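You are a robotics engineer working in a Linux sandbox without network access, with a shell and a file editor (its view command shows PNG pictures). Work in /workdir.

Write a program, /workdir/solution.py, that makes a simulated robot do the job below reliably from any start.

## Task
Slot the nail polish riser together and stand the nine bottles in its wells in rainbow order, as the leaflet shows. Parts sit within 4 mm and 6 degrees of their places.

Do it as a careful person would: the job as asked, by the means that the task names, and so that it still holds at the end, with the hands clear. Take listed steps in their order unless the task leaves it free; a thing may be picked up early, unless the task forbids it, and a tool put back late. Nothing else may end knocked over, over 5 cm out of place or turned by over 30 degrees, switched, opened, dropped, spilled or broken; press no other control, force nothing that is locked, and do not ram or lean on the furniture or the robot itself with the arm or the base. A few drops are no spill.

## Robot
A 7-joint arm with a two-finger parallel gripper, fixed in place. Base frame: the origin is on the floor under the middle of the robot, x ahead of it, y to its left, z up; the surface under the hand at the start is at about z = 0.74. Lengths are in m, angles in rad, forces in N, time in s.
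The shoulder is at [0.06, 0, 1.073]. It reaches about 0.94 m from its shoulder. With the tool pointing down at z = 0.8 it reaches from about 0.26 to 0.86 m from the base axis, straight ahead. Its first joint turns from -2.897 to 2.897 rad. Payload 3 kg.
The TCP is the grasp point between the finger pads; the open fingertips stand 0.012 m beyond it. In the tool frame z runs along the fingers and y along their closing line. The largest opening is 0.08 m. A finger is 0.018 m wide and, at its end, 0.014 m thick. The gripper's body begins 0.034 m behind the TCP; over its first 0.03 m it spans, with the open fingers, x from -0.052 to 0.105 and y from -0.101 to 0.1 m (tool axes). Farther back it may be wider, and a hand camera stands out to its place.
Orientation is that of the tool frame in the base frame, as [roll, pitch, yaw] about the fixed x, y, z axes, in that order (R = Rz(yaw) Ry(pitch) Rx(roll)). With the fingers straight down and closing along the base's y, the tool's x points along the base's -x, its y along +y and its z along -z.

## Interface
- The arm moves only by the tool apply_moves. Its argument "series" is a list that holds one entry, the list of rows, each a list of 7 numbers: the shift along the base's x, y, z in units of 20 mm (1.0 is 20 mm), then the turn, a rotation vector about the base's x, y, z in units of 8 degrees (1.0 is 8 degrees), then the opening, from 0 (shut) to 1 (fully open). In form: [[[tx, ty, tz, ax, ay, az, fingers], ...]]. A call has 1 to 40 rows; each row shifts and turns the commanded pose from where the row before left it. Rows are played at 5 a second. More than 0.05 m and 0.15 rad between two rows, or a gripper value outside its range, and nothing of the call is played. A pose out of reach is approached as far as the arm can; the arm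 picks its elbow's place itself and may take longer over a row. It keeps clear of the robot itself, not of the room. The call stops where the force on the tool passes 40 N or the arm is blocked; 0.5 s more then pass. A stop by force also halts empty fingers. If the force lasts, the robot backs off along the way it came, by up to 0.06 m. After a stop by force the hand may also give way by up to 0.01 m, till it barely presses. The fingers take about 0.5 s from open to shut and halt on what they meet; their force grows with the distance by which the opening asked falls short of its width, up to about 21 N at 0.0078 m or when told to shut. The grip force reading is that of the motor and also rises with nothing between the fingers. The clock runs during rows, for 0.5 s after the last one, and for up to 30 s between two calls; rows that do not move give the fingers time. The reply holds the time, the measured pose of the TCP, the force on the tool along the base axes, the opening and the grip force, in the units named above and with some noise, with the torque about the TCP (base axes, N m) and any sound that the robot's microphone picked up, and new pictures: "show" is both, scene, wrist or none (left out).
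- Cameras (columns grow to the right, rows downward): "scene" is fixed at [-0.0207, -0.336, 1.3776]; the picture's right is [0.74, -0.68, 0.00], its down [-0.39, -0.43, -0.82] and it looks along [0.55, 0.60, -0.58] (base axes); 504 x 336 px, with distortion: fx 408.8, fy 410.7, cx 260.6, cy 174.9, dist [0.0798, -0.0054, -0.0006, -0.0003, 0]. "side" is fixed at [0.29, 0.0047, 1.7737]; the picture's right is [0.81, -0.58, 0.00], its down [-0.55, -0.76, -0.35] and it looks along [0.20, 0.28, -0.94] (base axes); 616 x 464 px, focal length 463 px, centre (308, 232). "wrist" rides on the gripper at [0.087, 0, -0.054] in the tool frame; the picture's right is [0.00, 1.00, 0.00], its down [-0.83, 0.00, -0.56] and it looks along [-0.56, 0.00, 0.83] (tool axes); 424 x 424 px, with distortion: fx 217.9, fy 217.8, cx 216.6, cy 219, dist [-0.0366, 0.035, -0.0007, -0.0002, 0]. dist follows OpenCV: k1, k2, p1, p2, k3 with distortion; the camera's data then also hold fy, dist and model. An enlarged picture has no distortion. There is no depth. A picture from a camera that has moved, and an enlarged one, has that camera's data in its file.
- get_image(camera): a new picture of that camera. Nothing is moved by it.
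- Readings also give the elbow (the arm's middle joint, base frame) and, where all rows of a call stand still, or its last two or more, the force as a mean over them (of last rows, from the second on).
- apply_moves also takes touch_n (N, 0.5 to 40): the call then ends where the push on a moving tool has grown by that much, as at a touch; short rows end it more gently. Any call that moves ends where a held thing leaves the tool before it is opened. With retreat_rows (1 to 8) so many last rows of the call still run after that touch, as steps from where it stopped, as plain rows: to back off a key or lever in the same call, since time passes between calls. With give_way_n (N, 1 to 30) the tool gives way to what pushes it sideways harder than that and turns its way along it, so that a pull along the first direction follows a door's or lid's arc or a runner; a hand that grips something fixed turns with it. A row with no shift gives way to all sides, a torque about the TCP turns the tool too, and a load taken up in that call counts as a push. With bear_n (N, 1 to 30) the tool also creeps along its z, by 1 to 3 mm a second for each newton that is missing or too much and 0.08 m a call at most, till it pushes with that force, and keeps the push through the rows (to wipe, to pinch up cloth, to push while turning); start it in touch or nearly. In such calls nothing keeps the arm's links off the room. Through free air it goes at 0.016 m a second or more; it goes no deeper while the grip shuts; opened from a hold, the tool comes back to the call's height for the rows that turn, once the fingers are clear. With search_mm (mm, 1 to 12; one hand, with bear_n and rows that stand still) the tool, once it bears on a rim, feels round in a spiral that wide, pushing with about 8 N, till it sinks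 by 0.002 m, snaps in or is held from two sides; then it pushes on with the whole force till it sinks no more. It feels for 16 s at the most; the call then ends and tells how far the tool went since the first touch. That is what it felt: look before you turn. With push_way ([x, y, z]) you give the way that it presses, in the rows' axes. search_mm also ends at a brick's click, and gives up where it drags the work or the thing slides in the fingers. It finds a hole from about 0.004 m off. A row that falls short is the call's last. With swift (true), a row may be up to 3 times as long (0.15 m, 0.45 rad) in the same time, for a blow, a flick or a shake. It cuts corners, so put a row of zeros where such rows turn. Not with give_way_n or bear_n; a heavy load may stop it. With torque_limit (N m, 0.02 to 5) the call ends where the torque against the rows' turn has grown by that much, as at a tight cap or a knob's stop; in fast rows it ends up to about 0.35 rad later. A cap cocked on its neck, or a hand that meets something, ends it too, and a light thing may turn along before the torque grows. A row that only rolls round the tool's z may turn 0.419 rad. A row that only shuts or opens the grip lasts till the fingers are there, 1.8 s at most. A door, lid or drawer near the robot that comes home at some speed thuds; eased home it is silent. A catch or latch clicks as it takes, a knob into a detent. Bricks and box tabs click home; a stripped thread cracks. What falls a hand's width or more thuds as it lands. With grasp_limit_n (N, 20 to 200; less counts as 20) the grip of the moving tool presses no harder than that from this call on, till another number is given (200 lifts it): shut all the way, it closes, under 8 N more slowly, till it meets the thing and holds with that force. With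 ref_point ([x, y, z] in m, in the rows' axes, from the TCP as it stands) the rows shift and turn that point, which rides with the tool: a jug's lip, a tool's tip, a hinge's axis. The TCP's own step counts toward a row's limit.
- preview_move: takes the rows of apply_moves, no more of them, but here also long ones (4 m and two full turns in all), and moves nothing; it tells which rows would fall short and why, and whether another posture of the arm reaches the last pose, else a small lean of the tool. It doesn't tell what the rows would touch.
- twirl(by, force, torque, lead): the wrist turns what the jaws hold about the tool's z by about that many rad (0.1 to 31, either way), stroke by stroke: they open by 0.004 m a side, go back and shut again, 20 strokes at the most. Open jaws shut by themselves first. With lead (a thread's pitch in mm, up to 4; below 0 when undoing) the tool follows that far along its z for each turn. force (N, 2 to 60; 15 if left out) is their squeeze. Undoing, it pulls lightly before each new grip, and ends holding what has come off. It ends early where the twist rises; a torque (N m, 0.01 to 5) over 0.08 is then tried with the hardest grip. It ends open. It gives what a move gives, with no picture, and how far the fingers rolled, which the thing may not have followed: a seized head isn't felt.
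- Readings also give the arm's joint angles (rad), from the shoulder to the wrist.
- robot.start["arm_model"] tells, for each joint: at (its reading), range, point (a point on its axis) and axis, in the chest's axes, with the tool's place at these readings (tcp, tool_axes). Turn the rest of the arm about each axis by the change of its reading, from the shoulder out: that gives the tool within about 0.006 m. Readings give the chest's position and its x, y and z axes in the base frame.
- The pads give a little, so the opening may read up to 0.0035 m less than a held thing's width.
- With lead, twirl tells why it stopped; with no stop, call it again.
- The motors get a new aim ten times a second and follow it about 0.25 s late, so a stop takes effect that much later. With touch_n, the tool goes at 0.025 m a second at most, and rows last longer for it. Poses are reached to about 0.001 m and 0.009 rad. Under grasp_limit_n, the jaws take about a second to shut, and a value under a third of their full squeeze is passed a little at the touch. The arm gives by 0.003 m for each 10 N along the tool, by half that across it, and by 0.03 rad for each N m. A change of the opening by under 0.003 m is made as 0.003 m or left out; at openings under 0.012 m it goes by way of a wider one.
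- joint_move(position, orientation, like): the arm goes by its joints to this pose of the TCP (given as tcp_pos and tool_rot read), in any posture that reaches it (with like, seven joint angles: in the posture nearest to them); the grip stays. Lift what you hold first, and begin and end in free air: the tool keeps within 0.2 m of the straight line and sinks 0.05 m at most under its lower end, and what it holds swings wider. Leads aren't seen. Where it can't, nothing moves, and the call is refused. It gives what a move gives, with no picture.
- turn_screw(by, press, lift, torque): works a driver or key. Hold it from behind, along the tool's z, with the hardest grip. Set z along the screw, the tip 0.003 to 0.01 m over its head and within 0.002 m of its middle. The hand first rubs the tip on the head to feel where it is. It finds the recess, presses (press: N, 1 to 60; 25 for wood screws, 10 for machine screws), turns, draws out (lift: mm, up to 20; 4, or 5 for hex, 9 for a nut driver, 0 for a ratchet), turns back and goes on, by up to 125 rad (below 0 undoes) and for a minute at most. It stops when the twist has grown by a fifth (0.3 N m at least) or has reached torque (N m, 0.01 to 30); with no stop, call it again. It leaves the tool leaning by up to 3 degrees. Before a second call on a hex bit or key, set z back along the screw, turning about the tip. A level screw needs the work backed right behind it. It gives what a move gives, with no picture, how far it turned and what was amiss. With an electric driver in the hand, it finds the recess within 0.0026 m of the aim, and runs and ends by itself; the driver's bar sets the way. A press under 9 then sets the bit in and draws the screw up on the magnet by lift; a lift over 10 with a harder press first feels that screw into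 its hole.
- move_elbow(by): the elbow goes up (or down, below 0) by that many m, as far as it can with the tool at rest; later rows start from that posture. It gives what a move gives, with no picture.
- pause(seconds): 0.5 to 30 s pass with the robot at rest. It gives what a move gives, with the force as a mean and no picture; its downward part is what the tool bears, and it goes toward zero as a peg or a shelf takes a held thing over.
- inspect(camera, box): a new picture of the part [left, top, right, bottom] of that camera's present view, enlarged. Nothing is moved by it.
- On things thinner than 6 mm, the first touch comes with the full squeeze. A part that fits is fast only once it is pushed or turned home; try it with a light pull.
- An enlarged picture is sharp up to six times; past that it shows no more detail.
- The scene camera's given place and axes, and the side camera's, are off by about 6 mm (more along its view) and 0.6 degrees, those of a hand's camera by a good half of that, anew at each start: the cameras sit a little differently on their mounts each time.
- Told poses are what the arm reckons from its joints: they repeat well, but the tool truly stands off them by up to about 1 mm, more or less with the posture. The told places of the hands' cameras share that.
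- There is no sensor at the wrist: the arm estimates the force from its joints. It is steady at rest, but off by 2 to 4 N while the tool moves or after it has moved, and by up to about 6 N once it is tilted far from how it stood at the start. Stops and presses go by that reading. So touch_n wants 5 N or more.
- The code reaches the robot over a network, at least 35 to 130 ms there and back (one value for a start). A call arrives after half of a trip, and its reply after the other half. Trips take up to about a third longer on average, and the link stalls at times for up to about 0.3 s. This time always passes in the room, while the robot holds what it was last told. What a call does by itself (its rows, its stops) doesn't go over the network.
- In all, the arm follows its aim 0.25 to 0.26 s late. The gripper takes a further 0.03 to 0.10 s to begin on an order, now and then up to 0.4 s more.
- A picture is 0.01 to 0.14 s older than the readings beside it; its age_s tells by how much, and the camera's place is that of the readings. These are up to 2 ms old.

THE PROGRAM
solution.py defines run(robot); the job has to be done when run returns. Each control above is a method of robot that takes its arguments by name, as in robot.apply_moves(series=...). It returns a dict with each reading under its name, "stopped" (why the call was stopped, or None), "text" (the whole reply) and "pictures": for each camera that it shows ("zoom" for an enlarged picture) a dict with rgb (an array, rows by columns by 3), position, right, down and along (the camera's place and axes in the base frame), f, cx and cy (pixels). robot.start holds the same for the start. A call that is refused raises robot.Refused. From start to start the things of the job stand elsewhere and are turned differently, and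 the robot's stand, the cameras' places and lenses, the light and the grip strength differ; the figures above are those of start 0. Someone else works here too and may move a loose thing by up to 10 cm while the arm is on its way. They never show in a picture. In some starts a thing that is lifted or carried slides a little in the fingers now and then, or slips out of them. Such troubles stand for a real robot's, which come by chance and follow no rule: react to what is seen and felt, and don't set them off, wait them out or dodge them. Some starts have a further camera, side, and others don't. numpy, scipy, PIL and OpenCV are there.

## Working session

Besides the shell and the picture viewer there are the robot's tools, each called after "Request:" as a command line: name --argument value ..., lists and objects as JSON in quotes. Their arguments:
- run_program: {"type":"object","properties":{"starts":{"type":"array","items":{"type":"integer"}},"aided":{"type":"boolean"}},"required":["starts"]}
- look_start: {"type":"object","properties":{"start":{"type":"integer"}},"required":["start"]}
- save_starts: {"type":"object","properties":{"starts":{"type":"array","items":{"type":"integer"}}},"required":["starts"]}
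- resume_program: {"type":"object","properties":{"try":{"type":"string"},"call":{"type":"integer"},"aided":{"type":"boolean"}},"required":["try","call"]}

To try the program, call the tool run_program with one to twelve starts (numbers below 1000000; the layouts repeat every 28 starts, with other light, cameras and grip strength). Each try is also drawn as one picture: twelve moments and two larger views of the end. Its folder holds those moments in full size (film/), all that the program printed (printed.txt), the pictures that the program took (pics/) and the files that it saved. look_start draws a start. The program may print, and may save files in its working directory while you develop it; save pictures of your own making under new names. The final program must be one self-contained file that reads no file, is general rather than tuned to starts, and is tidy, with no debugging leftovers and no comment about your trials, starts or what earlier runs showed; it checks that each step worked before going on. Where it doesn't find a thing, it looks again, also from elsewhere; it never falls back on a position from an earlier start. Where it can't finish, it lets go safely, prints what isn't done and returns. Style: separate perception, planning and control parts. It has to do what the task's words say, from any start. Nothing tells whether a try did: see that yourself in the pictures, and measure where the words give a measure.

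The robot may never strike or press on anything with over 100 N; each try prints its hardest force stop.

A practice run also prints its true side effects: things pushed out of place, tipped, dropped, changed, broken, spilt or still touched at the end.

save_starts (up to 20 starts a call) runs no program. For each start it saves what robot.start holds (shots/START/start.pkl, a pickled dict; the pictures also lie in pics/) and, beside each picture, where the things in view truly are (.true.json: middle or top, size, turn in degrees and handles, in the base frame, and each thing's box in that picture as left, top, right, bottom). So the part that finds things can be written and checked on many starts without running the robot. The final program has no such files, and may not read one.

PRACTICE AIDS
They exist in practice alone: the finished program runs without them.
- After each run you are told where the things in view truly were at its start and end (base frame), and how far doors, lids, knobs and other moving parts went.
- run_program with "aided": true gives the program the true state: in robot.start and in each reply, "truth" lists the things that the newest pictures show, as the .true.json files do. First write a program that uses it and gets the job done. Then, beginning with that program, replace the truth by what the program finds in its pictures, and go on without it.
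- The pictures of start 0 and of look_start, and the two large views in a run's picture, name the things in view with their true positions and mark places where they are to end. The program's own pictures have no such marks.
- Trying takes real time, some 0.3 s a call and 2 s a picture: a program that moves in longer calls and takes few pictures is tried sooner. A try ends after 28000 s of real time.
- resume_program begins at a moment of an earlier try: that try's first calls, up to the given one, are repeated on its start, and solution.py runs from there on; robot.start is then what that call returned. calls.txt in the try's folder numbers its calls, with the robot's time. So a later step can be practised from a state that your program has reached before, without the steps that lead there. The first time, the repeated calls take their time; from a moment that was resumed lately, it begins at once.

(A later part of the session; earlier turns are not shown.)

View /tmp/mont.png

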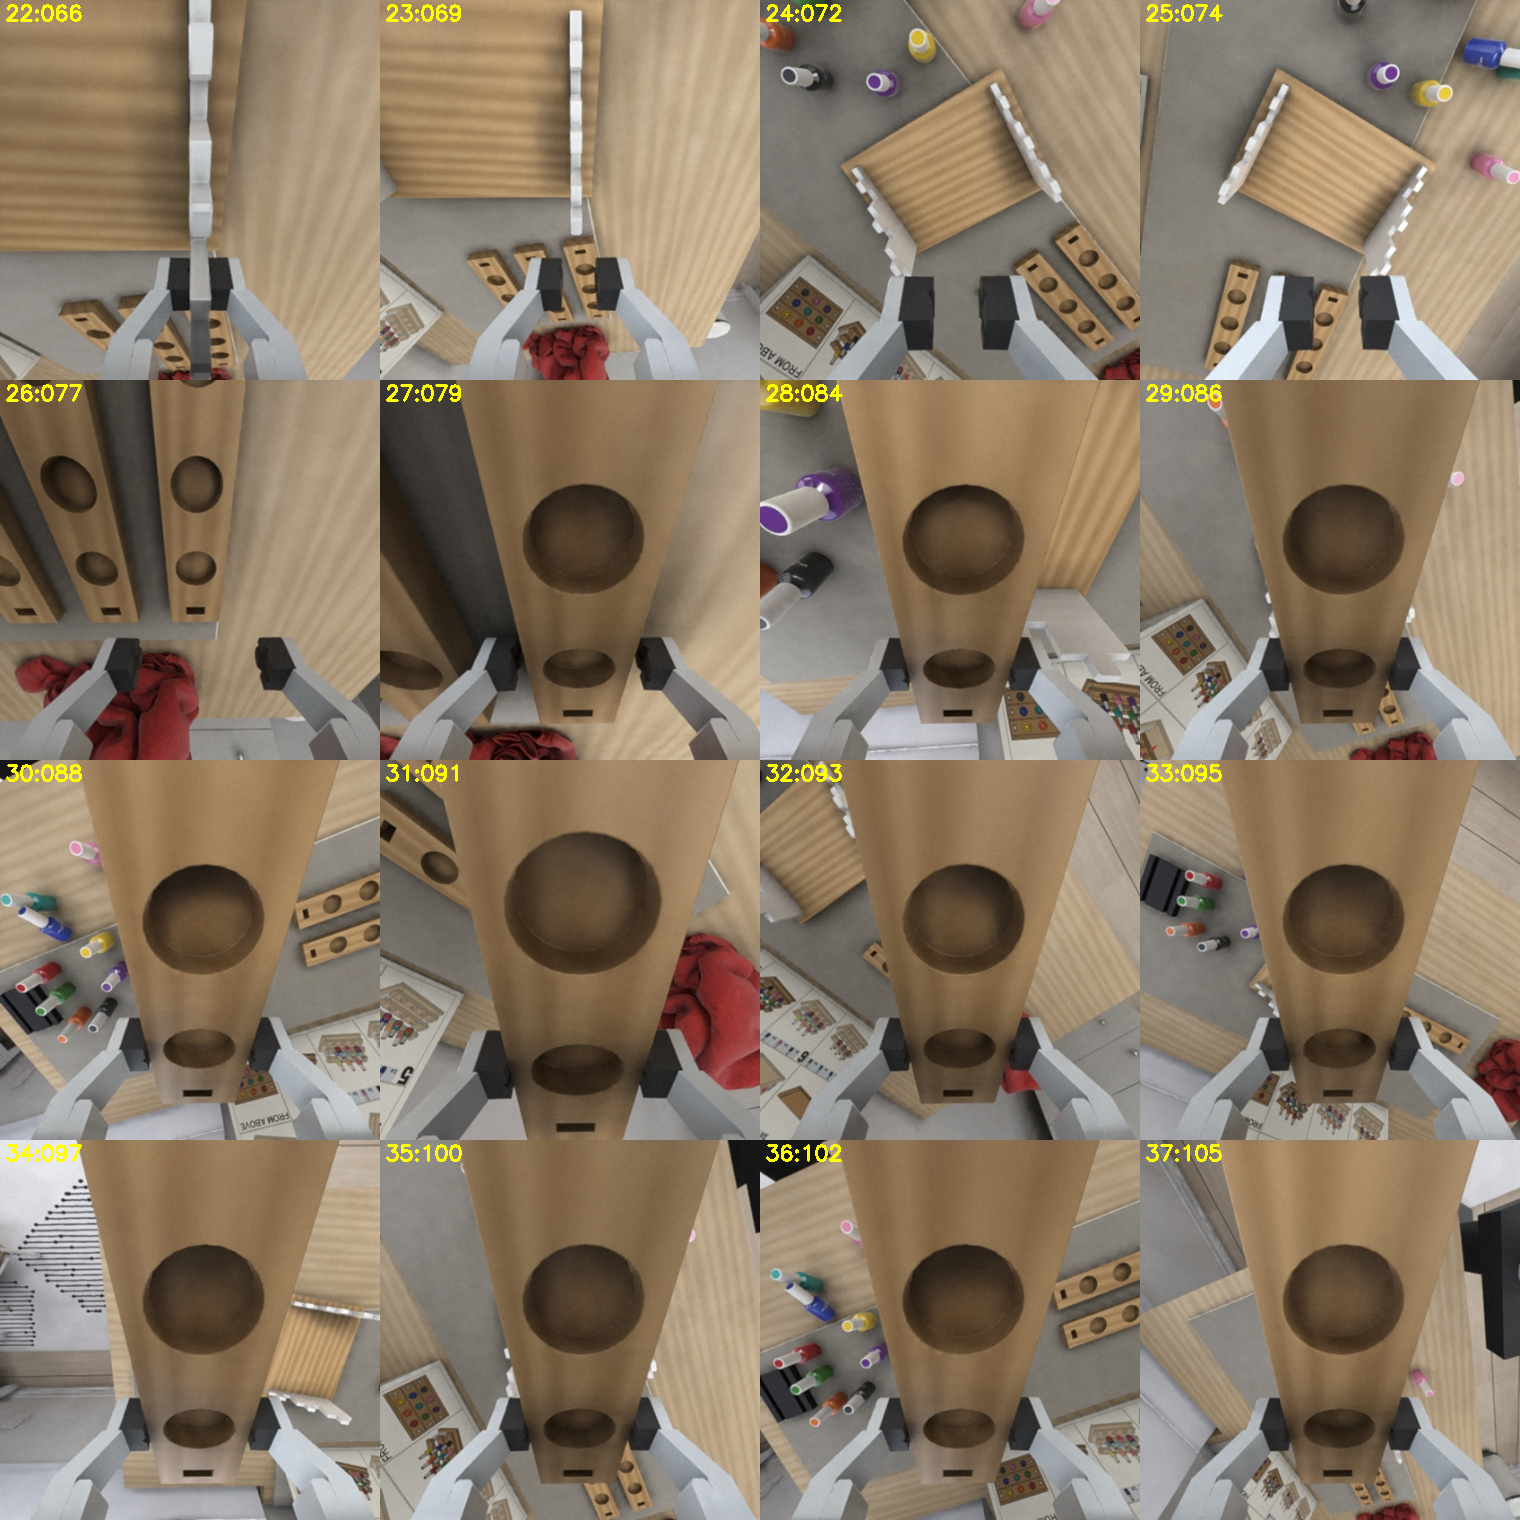

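```bash
cd /workdir; tail -2 /tmp/r181.txt; grep -v "^  File\|^    [a-z]" runs/034_start181/trace.txt | cut -c1-200 | head -120; cat runs/034_start181/printed.txt
```

```text
Setback: shelf 2 lies a little differently
The riser is built and the nine bottles stand in rainbow order.
   2     6 JOINT MOVE [0. 0. 0. 0. 0. 0. 0.] -> [0 0 0 0 0 0 0] None [0. 0. 0.] held None
  10    23 JOINT MOVE [0. 0. 0. 0. 0. 0. 0.] -> [0 0 0 0 0 0 0] None [0. 0. 0.] held None
  20    44 JOINT MOVE [0. 0. 0. 0. 0. 0. 0.] -> [0 0 0 0 0 0 0] None [0. 0. 0.] held None
  22    52   riser True m 0.89 n 1148 [-9.   3.5 -5.7  0.1  0.5  0.6] 
  22    52 find -> missing []
  26    76   riser True m 0.84 n 844 [ 0.6 -0.2  1.  -0.1 -0.  -0.2] 
  26    76 find -> missing []
  26    76 surveyed; mount [-2.6  3.   4.3 -0.3  0.8 -0.2] real 31s
  26    76 PICK panel 2 -> left panel cost 0.2 at [0.557 0.315 0.802] tilt 0 pick [45.  0.  0.] put [46.  0. -0.] open 20 real 49s
  28   107   measure panel 2 True m 0.82 n 189 [ 1.8 -0.6 -1.2  0.3  0.2 -0. ] 
  30   112   measure panel 2 True m 0.79 n 153 [ 0.1 -0.2  0.1 -0.4 -0.2 -0.1] 
  32   115 PUT panel 2 -> left panel
  34   120   hold True m 0.48 n 138 [-0.3 -1.9  0.3  0.   0.4 -0.7] 
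  34   120   riser True m 0.96 n 60 [ 1.3 -0.5 -0.8 -0.2  0.4  0.5] 
  36   124   hold True m 0.85 n 130 [-0.  -0.5  0.  -0.3  0.   0.3] 
  36   124   riser True m 0.99 n 45 [ 0.2 -0.3 -0.1 -0.  -0.   0. ] 
  39   128   hold True m 0.86 n 131 [ 0.  -0.1 -0.1 -0.1 -0.   0.1] 
  39   128   PRESS 7 height -0.7 [-0.5  0.9 -1.1  0.3  0.  -0.1]
  42   131   riser True m 0.98 n 63 [-0.3  0.3 -0.1 -0.   0.  -0. ] 
  42   131   measure panel 2 True m 0.81 n 189 [-0.7  1.3 -0.8  0.7 -0.1 -0.1] 
  46   138   riser True m 0.82 n 695 [-0.  0. -0. -0. -0. -0.] 
  46   138 INSPECTED 2 views; base tilt 0.5  | left panel [-0.6  0.5 -0.9  0.2 -0.3  0. ] 1
  46   138 PICK panel 1 -> right panel cost 0.1 at [0.594 0.28  0.798] tilt 0 pick [45. -0. -0.] put [46. -0.  0.] open 24 real 55s
  48   145   measure panel 1 True m 0.87 n 176 [ 1.4 -1.9  2.9 -0.7  0.3  1.4] 
  50   150   measure panel 1 True m 0.80 n 146 [ 0.2 -0.7  0.3 -0.5 -0.1 -0.1] 
  52   153 PUT panel 1 -> right panel
  54   156   hold True m 0.45 n 139 [-0.5 -1.9 -0.3  0.   0.9 -0.7] 
  54   156   riser True m 0.88 n 59 [ 0.9 -2.2  0.1  0.  -0.1  0.2] 
  56   160   hold True m 0.86 n 121 [ 0.  -0.4 -0.  -0.3 -0.1  0.3] 
  56   160   riser True m 0.98 n 45 [-0.2  0.2  0.   0.  -0.  -0. ] 
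  59   164   hold True m 0.81 n 124 [-0.  -0.1  0.1 -0.   0.3  0. ] 
  59   164   PRESS 7 height 1.3 [-0.5  0.5  0.4 -0.7 -0.   0. ]
  62   168   riser True m 0.96 n 57 [-0.   0.1  0.1  0.  -0.   0. ] 
  62   168   measure panel 1 True m 0.82 n 189 [-0.5  1.1  0.2  0.   0.  -0.1] 
  66   175   riser True m 0.76 n 933 [ 0.  0. -0. -0. -0. -0.] 
  66   175 INSPECTED 2 views; base tilt 0.3  | left panel [-0.5  0.4 -0.9  0.1 -0.1  0. ] | right panel [-0.3  0.4 -0.1 -0.4  0.  -0.2] 2
  66   175 PICK shelf 2 -> bottom shelf cost 0.7 at [0.022 0.613 0.751] tilt 7 pick [123.   0.  -7.] put [136.  -0.  -0.] open 62 real 64s
  68   187   measure shelf 2 True m 0.57 n 210 [ 1.9  0.5 -3.7  0.9 -0.   0.1] 
  70   192   measure shelf 2 True m 0.77 n 127 [ 0.   0.9 -0.2  5.9 -0.1 -0. ] 
  70   192 SETBACK shelf 2 lies a little differently
  71   197 PICK shelf 2 -> bottom shelf cost 0.2 at [0.021 0.615 0.747] tilt 0 pick [123.   0.   0.] put [136.  -0.  -0.] open 62 real 68s
  73   200   measure shelf 2 True m 0.94 n 210 [ 0.4  0.4 -0.6  0.  -0.1  0. ] 
  75   205   measure shelf 2 True m 0.70 n 107 [-0.3 -0.3  0.4  0.  -0.  -0. ] 
  77   208 PUT shelf 2 -> bottom shelf
  79   211   hold True m 0.89 n 134 [ 0.2 -2.3  0.2  0.3  0.2 -0.3] 
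  79   211   riser True m 0.81 n 80 [-0.8  0.7 -0.3 -0.6 -0.3  0.2] 
  79   211   measure panel 1 True m 0.71 n 36 [-0.  0.  0. -0.  0.  0.] 
  81   215   hold True m 0.93 n 135 [ 0.  -0.1 -0.  -0.1  0.   0.1] 
  81   215   riser True m 0.88 n 36 [-0.2  0.1  0.  -0.1  0.   0.1] 
  84   219   hold True m 0.91 n 119 [-0.1  0.1 -0.  -0.1 -0.1  0.1] 
  84   219   PRESS 7 height 1.0 [ 1.8 -0.4  0.5 -0.4 -0.1 -0.2]
  87   222   riser True m 0.80 n 196 [-0.1  0.2 -0.3  0.1  0.2 -0.1] 
  87   222   measure shelf 2 True m 0.97 n 178 [-0.5  0.  -0.2  0.  -0.2 -0.1] 
  91   232   riser True m 0.83 n 1207 [ 0.  -0.   0.1 -0.  -0.  -0. ] 
  91   232 INSPECTED 2 views; base tilt 0.2  | left panel [ 0.7 -0.4 -0.4 -0.5 -0.3  0.1] | right panel [ 0.2 -0.1 -0.1 -0.5  0.2 -0.2] | bottom shelf [ 0.4  0.2 -0.3  0.3  0.2  0.1] 3
  91   232 PICK shelf 3 -> middle shelf cost 1.7 at [0.209 0.595 0.755] tilt 0 pick [138.  -0.   0.] put [136.  -0.   0.] open 51 real 75s
  93   241   measure shelf 3 True m 0.95 n 189 [-0.5  1.7 -0.3 -0.1 -0.5  0.2] 
  95   246   measure shelf 3 True m 0.96 n 134 [-0.2  0.5 -0.1 -0.   0.1  0. ] 
  97   249 PUT shelf 3 -> middle shelf
  99   252   hold True m 0.88 n 130 [ 0.7 -2.2 -0.4  0.2  0.5 -0.2] 
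  99   252   riser True m 0.87 n 51 [-0.5  1.4 -0.1 -0.  -0.1  0.4] 
 101   255   hold True m 0.93 n 130 [-0.2 -0.3  0.3 -0.  -0.2 -0.1] 
 101   255   riser True m 0.96 n 83 [ 0.1 -0.2 -0.3 -0.1 -0.1 -0.2] 
 104   259   hold True m 0.96 n 130 [-0.1  0.   0.  -0.   0.1 -0. ] 
 104   259   PRESS 7 height 0.2 [ 0.7  0.   0.2  0.1 -0.  -0.2]
 107   263   riser True m 0.87 n 267 [ 0.  -0.2  0.1  0.  -0.1 -0.1] 
 107   263   measure shelf 3 True m 0.95 n 165 [ 0.6  0.4 -0.1  0.   0.  -0.2] 
 107   263 PICK shelf 1 -> top shelf cost 3.2 at [0.173 0.837 0.755] tilt 0 pick [-45.  24.  -0.] put [-44.  24.  -0.] open 62 real 78s
 109   268 JOINT MOVE [0. 0. 0. 0. 0. 0. 0.] -> [0 0 0 0 0 0 0] None [0. 0. 0.] held None
 111   276   measure shelf 1 True m 0.96 n 210 [-0.2 -2.5 -1.1  0.2 -0.8  0. ] 
 113   281   measure shelf 1 True m 0.99 n 121 [-0.4 -0.8  0.   0.  -0.1  0.1] 
 115   284 PUT shelf 1 -> top shelf
 117   288   hold True m 0.90 n 107 [ 0.1 -2.2  0.1  0.2 -0.   0.2] 
 117   288   riser True m 0.92 n 203 [ 0.4 -2.8 -0.6  0.7 -0.3 -0.2] 
 119   291   hold True m 0.92 n 107 [ 0.  -0.3 -0.  -0.  -0.   0.2] 
 119   291   riser True m 0.93 n 206 [-0.4 -0.6  0.2  0.  -0.  -0. ] 
 122   295   hold True m 0.98 n 107 [ 0. -0. -0. -0. -0.  0.] 
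 122   295   PRESS 7 height 0.5 [-0.5  0.6  0.4 -0.  -0.  -0. ]
 125   299   riser True m 0.95 n 253 [ 0.3  0.4 -0.   0.  -0.   0. ] 
 125   299   measure shelf 1 True m 0.97 n 178 [-0.3  1.1 -0.  -0.1  0.1  0. ] 
 125   299 PICK red -> red cost 0.1 at [0.342 0.463 0.784] tilt 0 pick [69. -0.  0.] put [-29.  -0.   0.] open 34 real 80s
 127   305   measure red True m 0.86 n 138 [ 0.2 -0.   1.2  0.   0.   0. ] 
 129   310   measure red True m 0.89 n 137 [ 0.  -0.6  0.6  0.   0.   0. ] 
 132   314 PUT red -> red
 134   319   hold True m 0.77 n 105 [0. 0. 0. 0. 0. 0.] 
 134   319   riser True m 0.86 n 546 [0.4 1.3 0.5 0.2 0.1 0.1] 
 134   319   measure shelf 1 True m 0.95 n 94 [-0.1 -0.  -0.  -0.  -0.   0. ] 
 136   323   hold True m 0.76 n 108 [0. 0. 0. 0. 0. 0.] 
 136   323   riser True m 0.93 n 397 [ 0.1 -0.3 -0.  -0.1 -0.   0. ] 
 136   323   measure shelf 1 True m 0.98 n 60 [ 0.  -0.1  0.  -0.   0.   0. ] 
 139   327   hold True m 0.45 n 83 [0. 0. 0. 0. 0. 0.] 
 139   327   PRESS 7 height -0.4 [-0.7  0.5 -0.5 -0.2 -0.1 -0. ]
 142   330   riser True m 0.85 n 574 [-0.1  0.3 -0.   0.1  0.1 -0. ] 
 142   330   measure red True m 0.84 n 114 [-0.3 -0.1 -0.  -0.   0.2 -0. ] 
 142   330 PICK orange -> orange cost 0.1 at [0.328 0.374 0.781] tilt 1 pick [49. -0.  0.] put [-14.  -1.   0.] open 34 real 82s
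 144   335   measure orange True m 0.90 n 137 [-0.4 -1.6 -0.9  0.   0.   0. ] 
 146   340   measure orange True m 0.88 n 138 [ 0.2  0.  -1.3  0.   0.   0. ] 
 148   343 PUT orange -> orange
 150   347   hold True m 0.79 n 107 [0. 0. 0. 0. 0. 0.] 
 150   347   riser True m 0.85 n 701 [ 0.9 -0.1 -0.3 -0.1 -0.1  0. ] 
 150   347   measure shelf 1 True m 0.52 n 147 [ 0.  -0.2  0.1  0.   0.2  0.1] 
 152   351   hold True m 0.79 n 113 [0. 0. 0. 0. 0. 0.] 
 152   351   riser True m 0.89 n 404 [-0.6 -0.5  0.4  0.   0.1  0.1] 
 152   351   measure shelf 1 True m 0.61 n 92 [ 0.2  0.1 -0.  -0.  -0.  -0. ] 
 155   356   hold True m 0.75 n 89 [0. 0. 0. 0. 0. 0.] 
 155   356   PRESS 7 height 1.1 [ 0.1  0.9  1.   0.2 -0.1 -0. ]
 158   360   riser True m 0.85 n 683 [ 0.4  0.4 -0.5  0.  -0.1 -0.1] 
 158   360   measure orange True m 0.92 n 113 [ 0.5 -0.2  0.3 -0.   0.4  0. ] 
 158   360 PICK yellow -> yellow cost 0.2 at [0.38  0.407 0.788] tilt 1 pick [77.  0. -1.] put [-13.  -0.   0.] open 34 real 86s
 160   364   measure yellow True m 0.91 n 137 [ 1.2 -3.5 -0.7  0.   0.   0. ] 
 162   370   measure yellow True m 0.88 n 137 [ 0.5  0.2 -1.   0.   0.   0. ] 
 164   372 PUT yellow -> yellow
 166   377   hold True m 0.53 n 116 [0. 0. 0. 0. 0. 0.] 
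 166   377   riser True m 0.86 n 575 [-0.2 -0.4  0.3  0.1  0.1 -0. ] 
 166   377   measure shelf 1 True m 0.52 n 131 [-0.1 -0.2 -0.   0.   0.1  0. ] 
 168   381   hold True m 0.81 n 108 [0. 0. 0. 0. 0. 0.] 
 168   381   riser True m 0.90 n 326 [-0.1 -0.  -0.1 -0.1 -0.   0.1] 
 168   381   measure shelf 1 True m 0.99 n 50 [ 0.1  0.2  0.  -0.  -0.   0. ] 
 171   385   hold True m 0.78 n 88 [0. 0. 0. 0. 0. 0.] 
 171   385   PRESS 7 height 1.1 [ 0.1  0.2  1.   0.  -0.   0. ]
Setback: shelf 2 lies a little differently
The riser is built and the nine bottles stand in rainbow order.
```

```bash
cd /workdir; ls; wc -l src/*; cat src/20_views.py
```

```text
dev
pics
runs
shots
solution.py
src
start0
   394 src/10_geometry.py
   120 src/20_views.py
   203 src/25_fit.py
   237 src/30_find.py
   269 src/35_world.py
    55 src/40_reach.py
   392 src/45_plan.py
    82 src/60_control.py
   400 src/70_job.py
  2152 total


# ======================================================================================
# Perception
# ======================================================================================

def ramp(values, low, high):
    """0 at `low`, 1 at `high`, linear between and level beyond."""
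    return np.clip((values - low) / (high - low), 0, 1).astype(np.float32)


def sample(image, pixels, outside=0.0):
    """The image's values at these (column, row) positions, interpolated."""
    flat = np.asarray(pixels, np.float32).reshape(-1, 2)
    padded = np.zeros((-(-len(flat) // 1024) * 1024 + 1024, 2), np.float32)
    padded[:len(flat)] = flat
    values = cv2.remap(image, padded.reshape(-1, 1024, 2), None, cv2.INTER_LINEAR,
                       borderMode=cv2.BORDER_CONSTANT, borderValue=(outside,) * 4)
    return values.reshape(len(padded), -1)[:len(flat)].reshape(pixels.shape[:-1] + image.shape[2:])


def camera_pose(picture):
    return frame_of(picture["position"], picture["right"], picture["down"], picture["along"])


@dataclass
class Camera:
    """What has been learnt of a camera: its true place against its told one, and how the grey felt looks to it."""
    mount: np.ndarray = field(default_factory=pose_of)
    grey: np.ndarray = field(default_factory=lambda: np.full(3, 110, np.float32))


class View:
    """A picture with its camera, and with the hand and its load where the camera rides on the hand."""

    def __init__(self, picture, camera=None, tool=None, opening=OPEN, load=None):
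        rgb = np.asarray(picture["rgb"])
        self.f, self.centre = picture["f"], np.array([picture["cx"], picture["cy"]])
        self.size = np.array(rgb.shape[1::-1])
        if picture.get("dist") is not None:
            lens = np.array([[self.f, 0, self.centre[0]], [0, picture.get("fy", self.f), self.centre[1]], [0, 0, 1]])
            pinhole = np.array([[self.f, 0, self.centre[0]], [0, self.f, self.centre[1]], [0, 0, 1]])
            rgb = cv2.undistort(rgb, lens, np.asarray(picture["dist"], float), None, pinhole)
        self.rgb = rgb
        self.image = cv2.GaussianBlur(rgb.astype(np.float32), (0, 0), 0.6)
        self.told = camera_pose(picture)
        self.camera, self.tool = camera or Camera(), tool
        self.free = np.ones(rgb.shape[:2], np.float32)
        self.clear = self.free
        if tool is not None:
            hand = hand_solids(round(opening / MM))
            self.free = 1 - self.cover([moved(tool, solid.corners) for solid in hand[:7]], 2 * MM)
            carried = [] if load is None else [moved(load.pose, solid.corners) for solid in load.shape.solids]
            self.clear = self.free * (1 - self.cover(carried, 2 * MM))
        self.cache = {}

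    @property
    def pose(self):
        return self.told @ self.camera.mount

    @property
    def eye(self):
        return self.pose[:3, 3]

    def project(self, points):
        """Pixel positions of points; those behind the camera come out far off the picture."""
        local = moved(inverse(self.pose), points)
        pixels = self.f * local[..., :2] / np.maximum(local[..., 2:], 1e-3) + self.centre
        return np.where(local[..., 2:] > 1e-3, np.clip(pixels, -2e4, 2e4), -2e4)

    def cover(self, hulls, margin):
        """A mask of the pixels that convex bodies with these corners take up."""
        mask = np.zeros(self.rgb.shape[:2], np.uint8)
        for corners in hulls:
            grown = corners + margin * unit(corners - corners.mean(0))
            if (moved(inverse(self.pose), grown)[:, 2] > 2e-3).all():
                cv2.fillConvexPoly(mask, cv2.convexHull(np.round(self.project(grown)).astype(np.int32)), 1)
        return mask.astype(np.float32)


class Grid:
    """A level raster over part of the table, for pictures redrawn as seen from straight above."""

    def __init__(self, frame, xs, ys, cell):
        self.frame, self.cell = frame, cell
        self.xs, self.ys = np.arange(*xs, cell), np.arange(*ys, cell)

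    def points(self, z):
        xs, ys = np.meshgrid(self.xs, self.ys)
        points = moved(self.frame, np.stack([xs, ys, np.zeros_like(xs)], -1))
        points[..., 2] = z
        return points

    def redraw(self, view, image, z):
        """The image on the level z, and a mask of the cells that it shows with the raster's area behind them."""
        pixels = view.project(self.points(z))
        eye, stretch = moved(inverse(self.frame), view.eye), (view.eye[2] - TABLE_Z) / max(view.eye[2] - z, MM)
        within = [np.abs(e + (ticks - e) * stretch - ticks.mean()) <= np.ptp(ticks) / 2
                  for e, ticks in zip(eye, (self.xs, self.ys))]
        shown = (sample(view.clear, pixels) > 0.99) & np.outer(within[1], within[0])
        return sample(image, pixels), shown.astype(np.float32)

    def blend(self, views, image_of, z):
        """The mean of the views' images on the level z, and a mask of the cells that any of them shows."""
        images, masks = zip(*(self.redraw(view, image_of(view), z) for view in views))
        count = sum(masks)
        return sum(image * mask for image, mask in zip(images, masks)) / np.maximum(count, 1), np.minimum(count, 1)

    def pose(self, row, column, z, yaw):
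        pose = self.frame @ flat_pose(self.xs[column], self.ys[row], 0, yaw)
        pose[2, 3] = z
        return pose

    def gather(self, image, offsets, yaw):
        """For each cell, the image at these offsets from it, turned by `yaw`: one layer for each offset."""
        steps = np.round(moved(flat_pose(0, 0, 0, yaw), offsets)[:, :2] / self.cell).astype(int)
        pad = np.abs(steps).max()
        padded = np.pad(image, pad)
        height, width = image.shape
        return [padded[pad + dy:pad + dy + height, pad + dx:pad + dx + width] for dx, dy in steps]
```

```bash
cd /workdir; cat src/70_job.py
```

```text
# ======================================================================================
# The job
# ======================================================================================

class Setback(Exception):
    """A step didn't work out. The job takes a new look and goes on from what it finds."""


class Stuck(Exception):
    """The job can't go on."""


class Lookout:
    """Takes the hand to where it can see, and keeps the world model up to date."""

    def __init__(self, arm, world, planner):
        self.arm, self.world, self.planner = arm, world, planner

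    def cross(self, end):
        path = self.planner.path(self.arm.aim, end, max(self.arm.width, self.arm.opening))
        trouble = self.arm.follow(path) if path else "there is no free way"
        if trouble:
            raise Setback(trouble)

    def travel(self, end):
        """Goes to a pose. Over many moves the elbow drifts sideways; it is then first brought up again, in free air."""
        if self.arm.twist > (1.2 if self.world.held else 0.5):
            rest = self.planner.resting_pose(self.arm.aim)
            self.cross(rest)
            with suppress(self.arm.robot.Refused):
                self.arm.take_posture(Reach.posture(rest))
        self.cross(end)

    def look(self, zoom=1.0, toward=None):
        return self.arm.look(self.world.load, zoom, toward)

    def views_of(self, target, away, sides, zoom=1.0):
        """Views of a point from these (turn, pitch) sides in degrees, as far as the arm can get there."""
        views = []
        for turn, pitch in sides:
            pose = self.planner.viewpoint(self.arm.eye, target, away, yaw_of(target) + turn * DEG, pitch * DEG)
            if pose is not None:
                self.travel(pose)
                views.append(self.look(zoom))
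        return views

    def overview(self, turn=0, pitch=23):
        """Views that together cover the felt and the table round it."""
        targets = [moved(self.world.felt, (x, -0.12, FELT_Z - TABLE_Z)) for x in (-0.3, 0, 0.3)]
        if np.linalg.norm(targets[0] - self.arm.pose[:3, 3]) > np.linalg.norm(targets[-1] - self.arm.pose[:3, 3]):
            targets.reverse()
        return [view for target in targets for view in self.views_of(target, 0.46, [(turn, pitch)])]

    def survey(self):
        """Finds the felt and the base, calibrates the hand's camera on the base, then finds the other things."""
        world, camera = self.world, self.arm.camera
        for turn, pitch in ((0, 23), (60, 10), (-60, 10)):
            views = self.overview(turn, pitch)
            felt, score = find_felt(views) if views else (None, 0)
            if score > 0.3:
                world.set_felt(felt)
                camera.grey = felt_grey(views, felt)
                world.find_first_base(views)
            if not world.base.lost:
                break
        else:
            raise Stuck("the base is nowhere to be seen")
        close = self.views_of(world.base.middle, 0.34, ((-80, 6), (0, 26), (0, -6), (90, 17), (170, 11)), 1.8)
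        mount = calibrate(world.base, views + close, [])
        if mount is None:
            world.base.lost = True
            raise Setback("the views of the base don't agree")
        camera.mount = mount
        world.measure_riser(close, (5, 5, 4, 2, 2, 2))
        world.find_surroundings(views)
        world.find(views)
        bottles = [part.middle for part in world.loose() if part.shape is BOTTLE]
        if bottles:
            views += self.views_of(np.mean(bottles, 0), 0.36, ((90, 3), (0, 26)), 1.5)
            world.recheck(views)
            world.find(views)

    def search(self):
        """Looks for what is lost, or else at what is needed next: first where it was, then all over the table."""
        world = self.world
        for stage, (turn, pitch) in enumerate(((0, 15), (0, 23), (70, 10), (-70, 10))):
            wanted = world.missing() + [part for part, _ in self.planner.tasks()] + [world.base]
            last_seen = wanted[0].middle * (1, 1, 0) + UP * (FELT_Z + 20 * MM)
            views = self.overview(turn, pitch) if stage else []
            views += self.views_of(last_seen, 0.36, ((turn + 45, pitch), (turn - 45, pitch)))
            if views:
                world.recheck(views)
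                missing = world.missing()
                world.find(views, thorough=True)
                for part in [part for part in missing if not part.lost and part is not world.base]:
                    self.confirm(part, views)
            if not world.missing():
                return

    def confirm(self, part, views):
        """Checks a part that has been found in a strange place in a closer view of its own."""
        if part.shape is not BOTTLE or tilt_of(part.pose) > 5 * DEG:
            close = self.views_of(part.middle, 0.26, ((0, 10),), 1.3)
            part.lost = (self.world.measure(part, close, (3, 3, 3, 4, 4, 3)) is False
                         or self.world.measure(part, views + close, (1, 1, 1, 1, 1, 1)) is False)

    def inspect_riser(self):
        """Checks every part of the riser in new views from both sides of its front."""
        world = self.world
        front = wrapped(yaw_of(world.base.pose[:3, 1]) - yaw_of(world.base.middle)) / DEG
        views = self.views_of(world.base.middle + UP * 70 * MM, 0.33, ((front - 30, 15), (front + 30, 15)), 1.4)
        world.inspect(views)


class Handler:
    """Carries out moves, and checks each of their steps in a picture."""

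    # Where a part is tried next after it has met the rim of its place, in steps of about the play that it has there.
    TRIALS = ((0, 0), (0, 0), (-1, 0), (0, -1), (0, 1), (1, 0), (-1, -1), (-1, 1), (1, -1), (1, 1), (0, -2), (0, 2))

    def __init__(self, arm, world, lookout):
        self.arm, self.world, self.lookout = arm, world, lookout

    def feel(self, *waypoints):
        if trouble := self.arm.feel(waypoints):
            raise Setback(trouble)

    def go(self, pose):
        if trouble := self.arm.follow([pose], 20 * MM):
            raise Setback(trouble)

    def rise(self, height):
        self.go(shifted(self.arm.aim, UP * height))

    def close_look(self, shape, pose):
        return self.lookout.look(1.5 if shape is BOTTLE else 1.0, moved(pose, shape.middle))

    def check_surroundings(self, view):
        known = self.world.loose()
        self.world.review(view)
        if gone := [part for part in known if part.lost]:
            raise Setback("%s is no longer where it was" % gone[0].name)

    def check_hold(self, view):
        if not self.world.measure_hold(view):
            raise Setback("%s isn't seen in the hand" % self.world.held.name)

    def locate(self, move, view, close):
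        """The pose at which the hand has the move's grip on its part, as this view shows the part.

        Seen from `close` by, its edges have to match very well, but the hand's shadow may dull its colours.
        """
        part, world = move.part, self.world
        spread = (1.5, 1.5, 0.7, 0.7, 0.7, 1) if close else (3, 3, 1, 1, 1, 2)
        margin = 0.15 if close and not world.false_alarms(part) else -0.05
        if part.shape is BOTTLE and tilt_of(part.pose) < 3.5 * DEG:
            part.pose, spread = pose_of(part.middle - BOTTLE.middle), (*spread[:3], 0, 0, 0)
        if not world.measure(part, [view], spread, margin, by_colour=not close):
            world.miss(part)
            raise Setback("%s is no longer where it was" % part.name)
        shift, turn = mismatch(part.shape, part.pose, move.pick.part)
        if shift > 5 * MM or turn > 6 * DEG:
            raise Setback("%s lies a little differently" % part.name)
        return aligned(part.shape, part.pose, move.pick.part) @ move.grip.pose

    def pick(self, move):
        arm, part = self.arm, move.part
        arm.opening = move.pick.opening
        self.lookout.travel(shifted(move.pick.tool, UP * HOVER))
        view = self.lookout.look()
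        tool = self.locate(move, view, close=False)
        self.check_surroundings(view)
        self.feel(shifted(tool, UP * 60 * MM), tool)
        tool = self.locate(move, self.close_look(part.shape, part.pose), close=True)
        if distance(tool, arm.pose) > 2 * MM:
            self.feel(tool)
        arm.set_fingers(0)
        if abs(arm.width - move.grip.width) > 4 * MM:
            arm.set_fingers(move.pick.opening)
            part.lost = True
            raise Setback("the fingers didn't close on %s" % part.name)
        self.world.take(part, arm.pose, move.grip.pose)
        if part.shape is PANEL and gap_between(part, self.world.base) < -2 * MM:    # leaning, it would jam in its slot
            self.go(self.tool_for(stood_along(part.pose, self.world.base.pose[:3, 2])))
        self.rise(25 * MM)

    def carry(self, move):
        """Takes the held part to above where it is to go. Returns whether it is still held as it was."""
        hold = self.world.hold
        self.lookout.travel(shifted(move.put.tool, UP * HOVER))
        view = self.lookout.look()
        self.check_hold(view)
        if not move.place:
            self.check_surroundings(view)
        elif self.measure_seat(move, view, (3, 3, 1, 0.5, 0.5, 1.5)) is None:
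            self.world.base.lost = True
            raise Setback("the riser is no longer where it was")
        shift, turn = mismatch(move.part.shape, hold, self.world.hold)
        return shift < 25 * MM and turn < 6 * DEG

    def measure_seat(self, move, view, spread):
        """The pose that the move's part gets in its place, as this view shows the riser; None if it isn't there."""
        world, place = self.world, move.place
        if world.measure_riser([view], spread) is False:
            return None
        for _, carrier in world.carriers(place):
            world.measure(carrier, [view], (0.5, 0.5, 0.3, 0.2, 0.4, 0.2))
        seat = aligned(place.shape, world.seat(place), move.put.part)
        if distance(seat, move.put.part) > 5 * MM:
            raise Setback("the riser stands a little differently")
        return seat

    def tool_for(self, pose, lift=0.0, offset=(0, 0)):
        """The hand's pose that has the held part at this pose, lifted and shifted along the part's own x and y."""
        return shifted(pose, UP * lift + pose[:3, :2] @ offset) @ inverse(self.world.hold)

    def put(self, move):
        """Puts the held part where it is to go. Returns whether the look from above leaves no doubt about it."""
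        if move.place:
            self.insert(move)
        else:
            self.set_down(move)
        self.release(move)
        if move.place:
            shift, turn = mismatch(move.part.shape, move.part.pose, self.world.seat(move.place))
            tied = len(self.world.seated) > 3       # panels may lean in their slots till the first shelf rights them
            return shift < 3 * MM and turn < 2 * DEG and tied
        return True

    def press(self, seat, offset, force):
        """Pushes the held part toward its seat with up to this force. Returns how far its highest end stays out."""
        part = self.world.held
        trouble = self.arm.feel([self.tool_for(seat, -(force / 3 + 1) * MM, offset)], force, 3 * MM)
        if self.arm.width < 2 * MM:
            raise Setback(trouble)
        self.check_hold(self.close_look(part.shape, seat))
        return moved(aligned(part.shape, part.pose, seat) - seat, part.shape.corners)[:, 2].max()

    def insert(self, move):
        """Lowers the held part into its place; where it meets the rim, lifts it, looks again and tries anew."""
        world, part, depth, hold = self.world, move.part, move.place.depth, self.world.hold
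        seat = aligned(part.shape, world.seat(move.place), move.put.part)
        self.feel(self.tool_for(seat, 55 * MM), self.tool_for(seat, depth + 12 * MM))
        trials = list(self.TRIALS)
        while trials:
            offset = np.multiply(trials.pop(0), (0.9, 1.2) if part.shape is PANEL else 1.5) * MM
            view = self.close_look(part.shape, seat)
            self.check_hold(view)
            if mismatch(part.shape, hold, world.hold)[1] > 8 * DEG:
                raise Setback("%s has swung in the fingers" % part.name)
            seat = self.measure_seat(move, view, (1, 1, 0.5, 0.2, 0.2, 0.4))
            if seat is None:
                raise Setback("the riser isn't seen well enough")
            self.go(self.tool_for(seat, depth + 5 * MM, offset))
            height = self.press(seat, offset, 7)
            if 3 * MM < height < depth - 1.5 * MM:
                height = self.press(seat, offset, 14)
            if height < depth / 2 and mismatch(part.shape, part.pose, seat)[0] < 6 * MM:
                if height < -1.2 * MM:      # the base has rocked under the push, and is let up gently
                    self.arm.follow([shifted(self.arm.aim, -UP * height)], 1 * MM)
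                part.pose = seat
                return
            if part.pose[:3, 2] @ seat[:3, 1] > 0.7 * DEG:      # it has caught at its front, and belongs farther back
                trials.sort(key=lambda trial: (np.hypot(*trial), -trial[1]))
            self.rise(depth + 9 * MM + seat[2, 3] - part.pose[2, 3])
        raise Setback("%s won't go into its place" % part.name)

    def set_down(self, move):
        self.feel(self.tool_for(move.put.part, 55 * MM), self.tool_for(move.put.part, 15 * MM))
        self.check_hold(self.close_look(move.part.shape, move.put.part))
        self.arm.feel([self.tool_for(move.put.part, 6 * MM), self.tool_for(move.put.part, -5 * MM)], 6, 3 * MM)
        move.part.pose = self.arm.pose @ self.world.hold

    def set_down_by_feel(self, move):
        """Lowers the held part till it touches and lets it go; for when no picture tells how it is held."""
        self.lookout.travel(shifted(move.put.tool, UP * HOVER))
        self.arm.feel([shifted(move.put.tool, -UP * 20 * MM)], 7, 5 * MM)
        move.part.pose = self.arm.pose @ self.world.hold
        self.release(move)

    def release(self, move):
        world, part = self.world, move.part
        self.arm.set_fingers(move.put.opening)
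        world.held = None
        self.rise(HOVER)
        view = self.lookout.look()
        if move.place:
            world.measure_riser([view], (1, 1, 0.5, 0.2, 0.2, 0.4))
        part.lost = not world.measure(part, [view], (0.7, 0.7, 0.5, 0.5, 0.7, 0.5) if move.place else (2, 2, 2, 1, 1, 2))
        world.note_places()
        if part.lost:
            raise Setback("%s didn't stay where it was put" % part.name)


class Job:
    """Works through the leaflet, one move at a time, from whatever state the pictures show."""

    PATIENCE = 28       # how many steps may follow one another without the riser growing

    def __init__(self, robot):
        self.robot = robot
        self.arm = Arm(robot)
        self.world = World(find_felt([View(robot.start["pictures"]["scene"])])[0])
        self.planner = Planner(Reach(robot.start), self.world)
        self.lookout = Lookout(self.arm, self.world, self.planner)
        self.handler = Handler(self.arm, self.world, self.lookout)
        self.patience = self.PATIENCE
        self.surveyed = False
        self.sought = []        # what was still missing after the last search
        self.unsure = False     # whether something was amiss at the riser since it was last inspected
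        self.move = None

    def search(self):
        missing = len(self.world.missing())
        self.unsure |= self.world.base.lost
        self.lookout.search()
        self.sought = self.world.missing()
        if len(self.sought) >= missing:
            self.patience -= self.PATIENCE // 4

    def step(self):
        """Does the next thing that is called for. Returns whether the job is seen to be done."""
        world, planner = self.world, self.planner
        if not self.surveyed:
            self.lookout.survey()
            self.surveyed = True
        elif world.base.lost or not set(world.missing()) <= set(self.sought):
            self.search()
        elif self.unsure or not planner.open_places():
            self.lookout.inspect_riser()
            self.unsure = False
            return not world.missing() and not planner.open_places()
        elif world.held:
            if not planner.put_down(self.move):
                raise Stuck("there is no room to put %s down" % world.held.name)
            if self.move.setbacks >= 6 and not self.move.place:
                self.handler.set_down_by_feel(self.move)
            elif self.handler.carry(self.move):
                self.unsure = not self.handler.put(self.move)
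        elif move := planner.next_move():
            planner.tried.append((move.part.name, move.grip))
            self.move = move
            self.handler.pick(move)
        else:
            self.search()
            raise Setback("the next part can't be seen or can't be got at")
        return False

    def recover(self):
        """After a setback: notes a part that has slipped out, lifts the hand clear, and gives up a move that keeps failing."""
        arm, world = self.arm, self.world
        if world.held and arm.width < self.move.grip.width - 5 * MM:
            world.held.pose, world.held.lost = arm.pose @ world.hold, True
            world.held = None
            arm.wait(2.0)
        if not all(self.planner.are_free([arm.aim], OPEN, 8 * MM, -np.inf)):
            arm.feel([shifted(arm.aim, UP * HOVER)], 20)
        if world.held:
            self.unsure |= self.move.place is not None
            self.move.setbacks += 1
            if self.move.setbacks % 3 == 0:
                self.planner.put_away(self.move, away_from=world.held)

    def work(self):
        most = 0
        while self.patience > 0:
            try:
                if self.step():
                    return
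            except (Setback, self.robot.Refused) as setback:
                print("Setback:", setback)
                self.recover()
            self.patience -= 1
            if len(self.world.seated) > most:
                most, self.patience = len(self.world.seated), self.PATIENCE
        raise Stuck("it isn't getting any further")

    def let_go(self):
        """Puts down what the hand still holds, on a free spot if there is one, and lifts the hand clear."""
        arm = self.arm
        with suppress(Setback, self.robot.Refused):
            if self.world.held and self.planner.put_away(self.move):
                self.handler.set_down_by_feel(self.move)
        if self.world.held:
            arm.feel([shifted(arm.aim, UP * (TABLE_Z - arm.aim[2, 3]))], 7)
            arm.set_fingers(arm.width + 10 * MM)
        arm.feel([shifted(arm.aim, UP * max(0, TABLE_Z + 0.25 - arm.aim[2, 3]))], 20)


def run(robot):
    job = Job(robot)
    try:
        job.work()
        print("The riser is built and the nine bottles stand in rainbow order.")
    except Stuck as reason:
        job.let_go()
        undone = [place.name for place in PLACES if job.world.base.lost or place not in job.world.seated]
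        print("Stopped: %s. Not in place: %s." % (reason, ", ".join(undone)))
```

```bash
cd /workdir; cat src/60_control.py
```

```text
# ======================================================================================
# Control
# ======================================================================================

class Arm:
    """Moves the hand, works the fingers and takes pictures with the hand's camera."""

    def __init__(self, robot):
        self.robot = robot
        self.note(robot.start)
        self.aim, self.opening = self.pose, OPEN
        picture = robot.start["pictures"]["wrist"]
        self.camera = Camera()
        self.eye = inverse(self.pose) @ camera_pose(picture)
        self.frame_size = np.array(np.shape(picture["rgb"])[1::-1])
        self.lens = picture["f"], np.array([picture["cx"], picture["cy"]])

    def note(self, reply):
        self.pose = pose_of(reply["tcp_pos"], Rotation.from_euler("xyz", reply["tool_rot"]).as_rotvec())
        self.width = reply["width"]
        self.twist = abs(reply["joint angles"][2])      # of the upper arm: about zero while the elbow is up

    def play(self, poses, **options):
        """Runs through these poses, one to a row. Returns why the arm stopped short, or None."""
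        for first in range(0, len(poses), 40):
            rows = []
            for pose in poses[first:first + 40]:
                shift = (pose[:3, 3] - self.aim[:3, 3]) / (20 * MM)
                turn = turn_of(pose[:3, :3] @ self.aim[:3, :3].T) / (8 * DEG)
                rows.append([*map(float, shift), *map(float, turn), float(self.opening / OPEN)])
                self.aim = pose
            reply = self.robot.apply_moves(series=[rows], **options)
            self.note(reply)
            if reply["stopped"] or distance(self.pose, self.aim) > 6 * MM:
                self.aim = self.pose
                return reply["stopped"] or "the hand fell short"
        # The commanded pose is only known through the measured one, so the belief in it is eased toward that.
        self.aim = shifted(self.aim, 0.35 * (self.pose - self.aim)[:3, 3])
        return None

    def follow(self, waypoints, stride=40 * MM, **options):
        """Goes through the waypoints in straight lines, with a short halt at each."""
        poses = [self.aim]
        for waypoint in waypoints:
            if not np.allclose(waypoint, poses[-1], atol=1e-5):
                poses += poses_between(poses[-1], waypoint, stride, 0.13) + [waypoint]
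        return self.play(poses[1:], **options)

    def feel(self, waypoints, force=10, stride=10 * MM):
        """As `follow`, but slowly, and only till the hand meets this much resistance."""
        return self.follow(waypoints, stride, touch_n=force)

    def set_fingers(self, opening):
        self.opening = min(opening, OPEN)
        self.play([self.aim] * 3)

    def take_posture(self, joints):
        """Goes into the posture nearest to these joint angles in which the hand is where it is now."""
        angles = Rotation.from_matrix(self.aim[:3, :3]).as_euler("xyz")
        reply = self.robot.joint_move(position=self.aim[:3, 3].tolist(), orientation=angles.tolist(),
                                      like=[float(angle) for angle in joints])
        self.note(reply)
        if reply["stopped"]:
            self.aim = self.pose

    def wait(self, seconds):
        self.note(self.robot.pause(seconds=seconds))

    def look(self, load, zoom=1.0, toward=None):
        """A view, enlarged about the point `toward` as far as the frame allows. `load(tool)` is what the hand holds."""
        f, middle = self.lens
        if toward is not None:
            local = moved(inverse(self.pose @ self.eye), toward)
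            middle = middle + f * local[:2] / local[2]
        half = self.frame_size / 2 / zoom
        middle = np.clip(middle, half, self.frame_size - half)
        corners = [float(value) for value in (*(middle - half), *(middle + half))]
        picture = self.robot.inspect(camera="wrist", box=corners)["pictures"]["zoom"]
        self.pose = camera_pose(picture) @ inverse(self.eye)
        return View(picture, self.camera, self.pose, self.width, load(self.pose))
```

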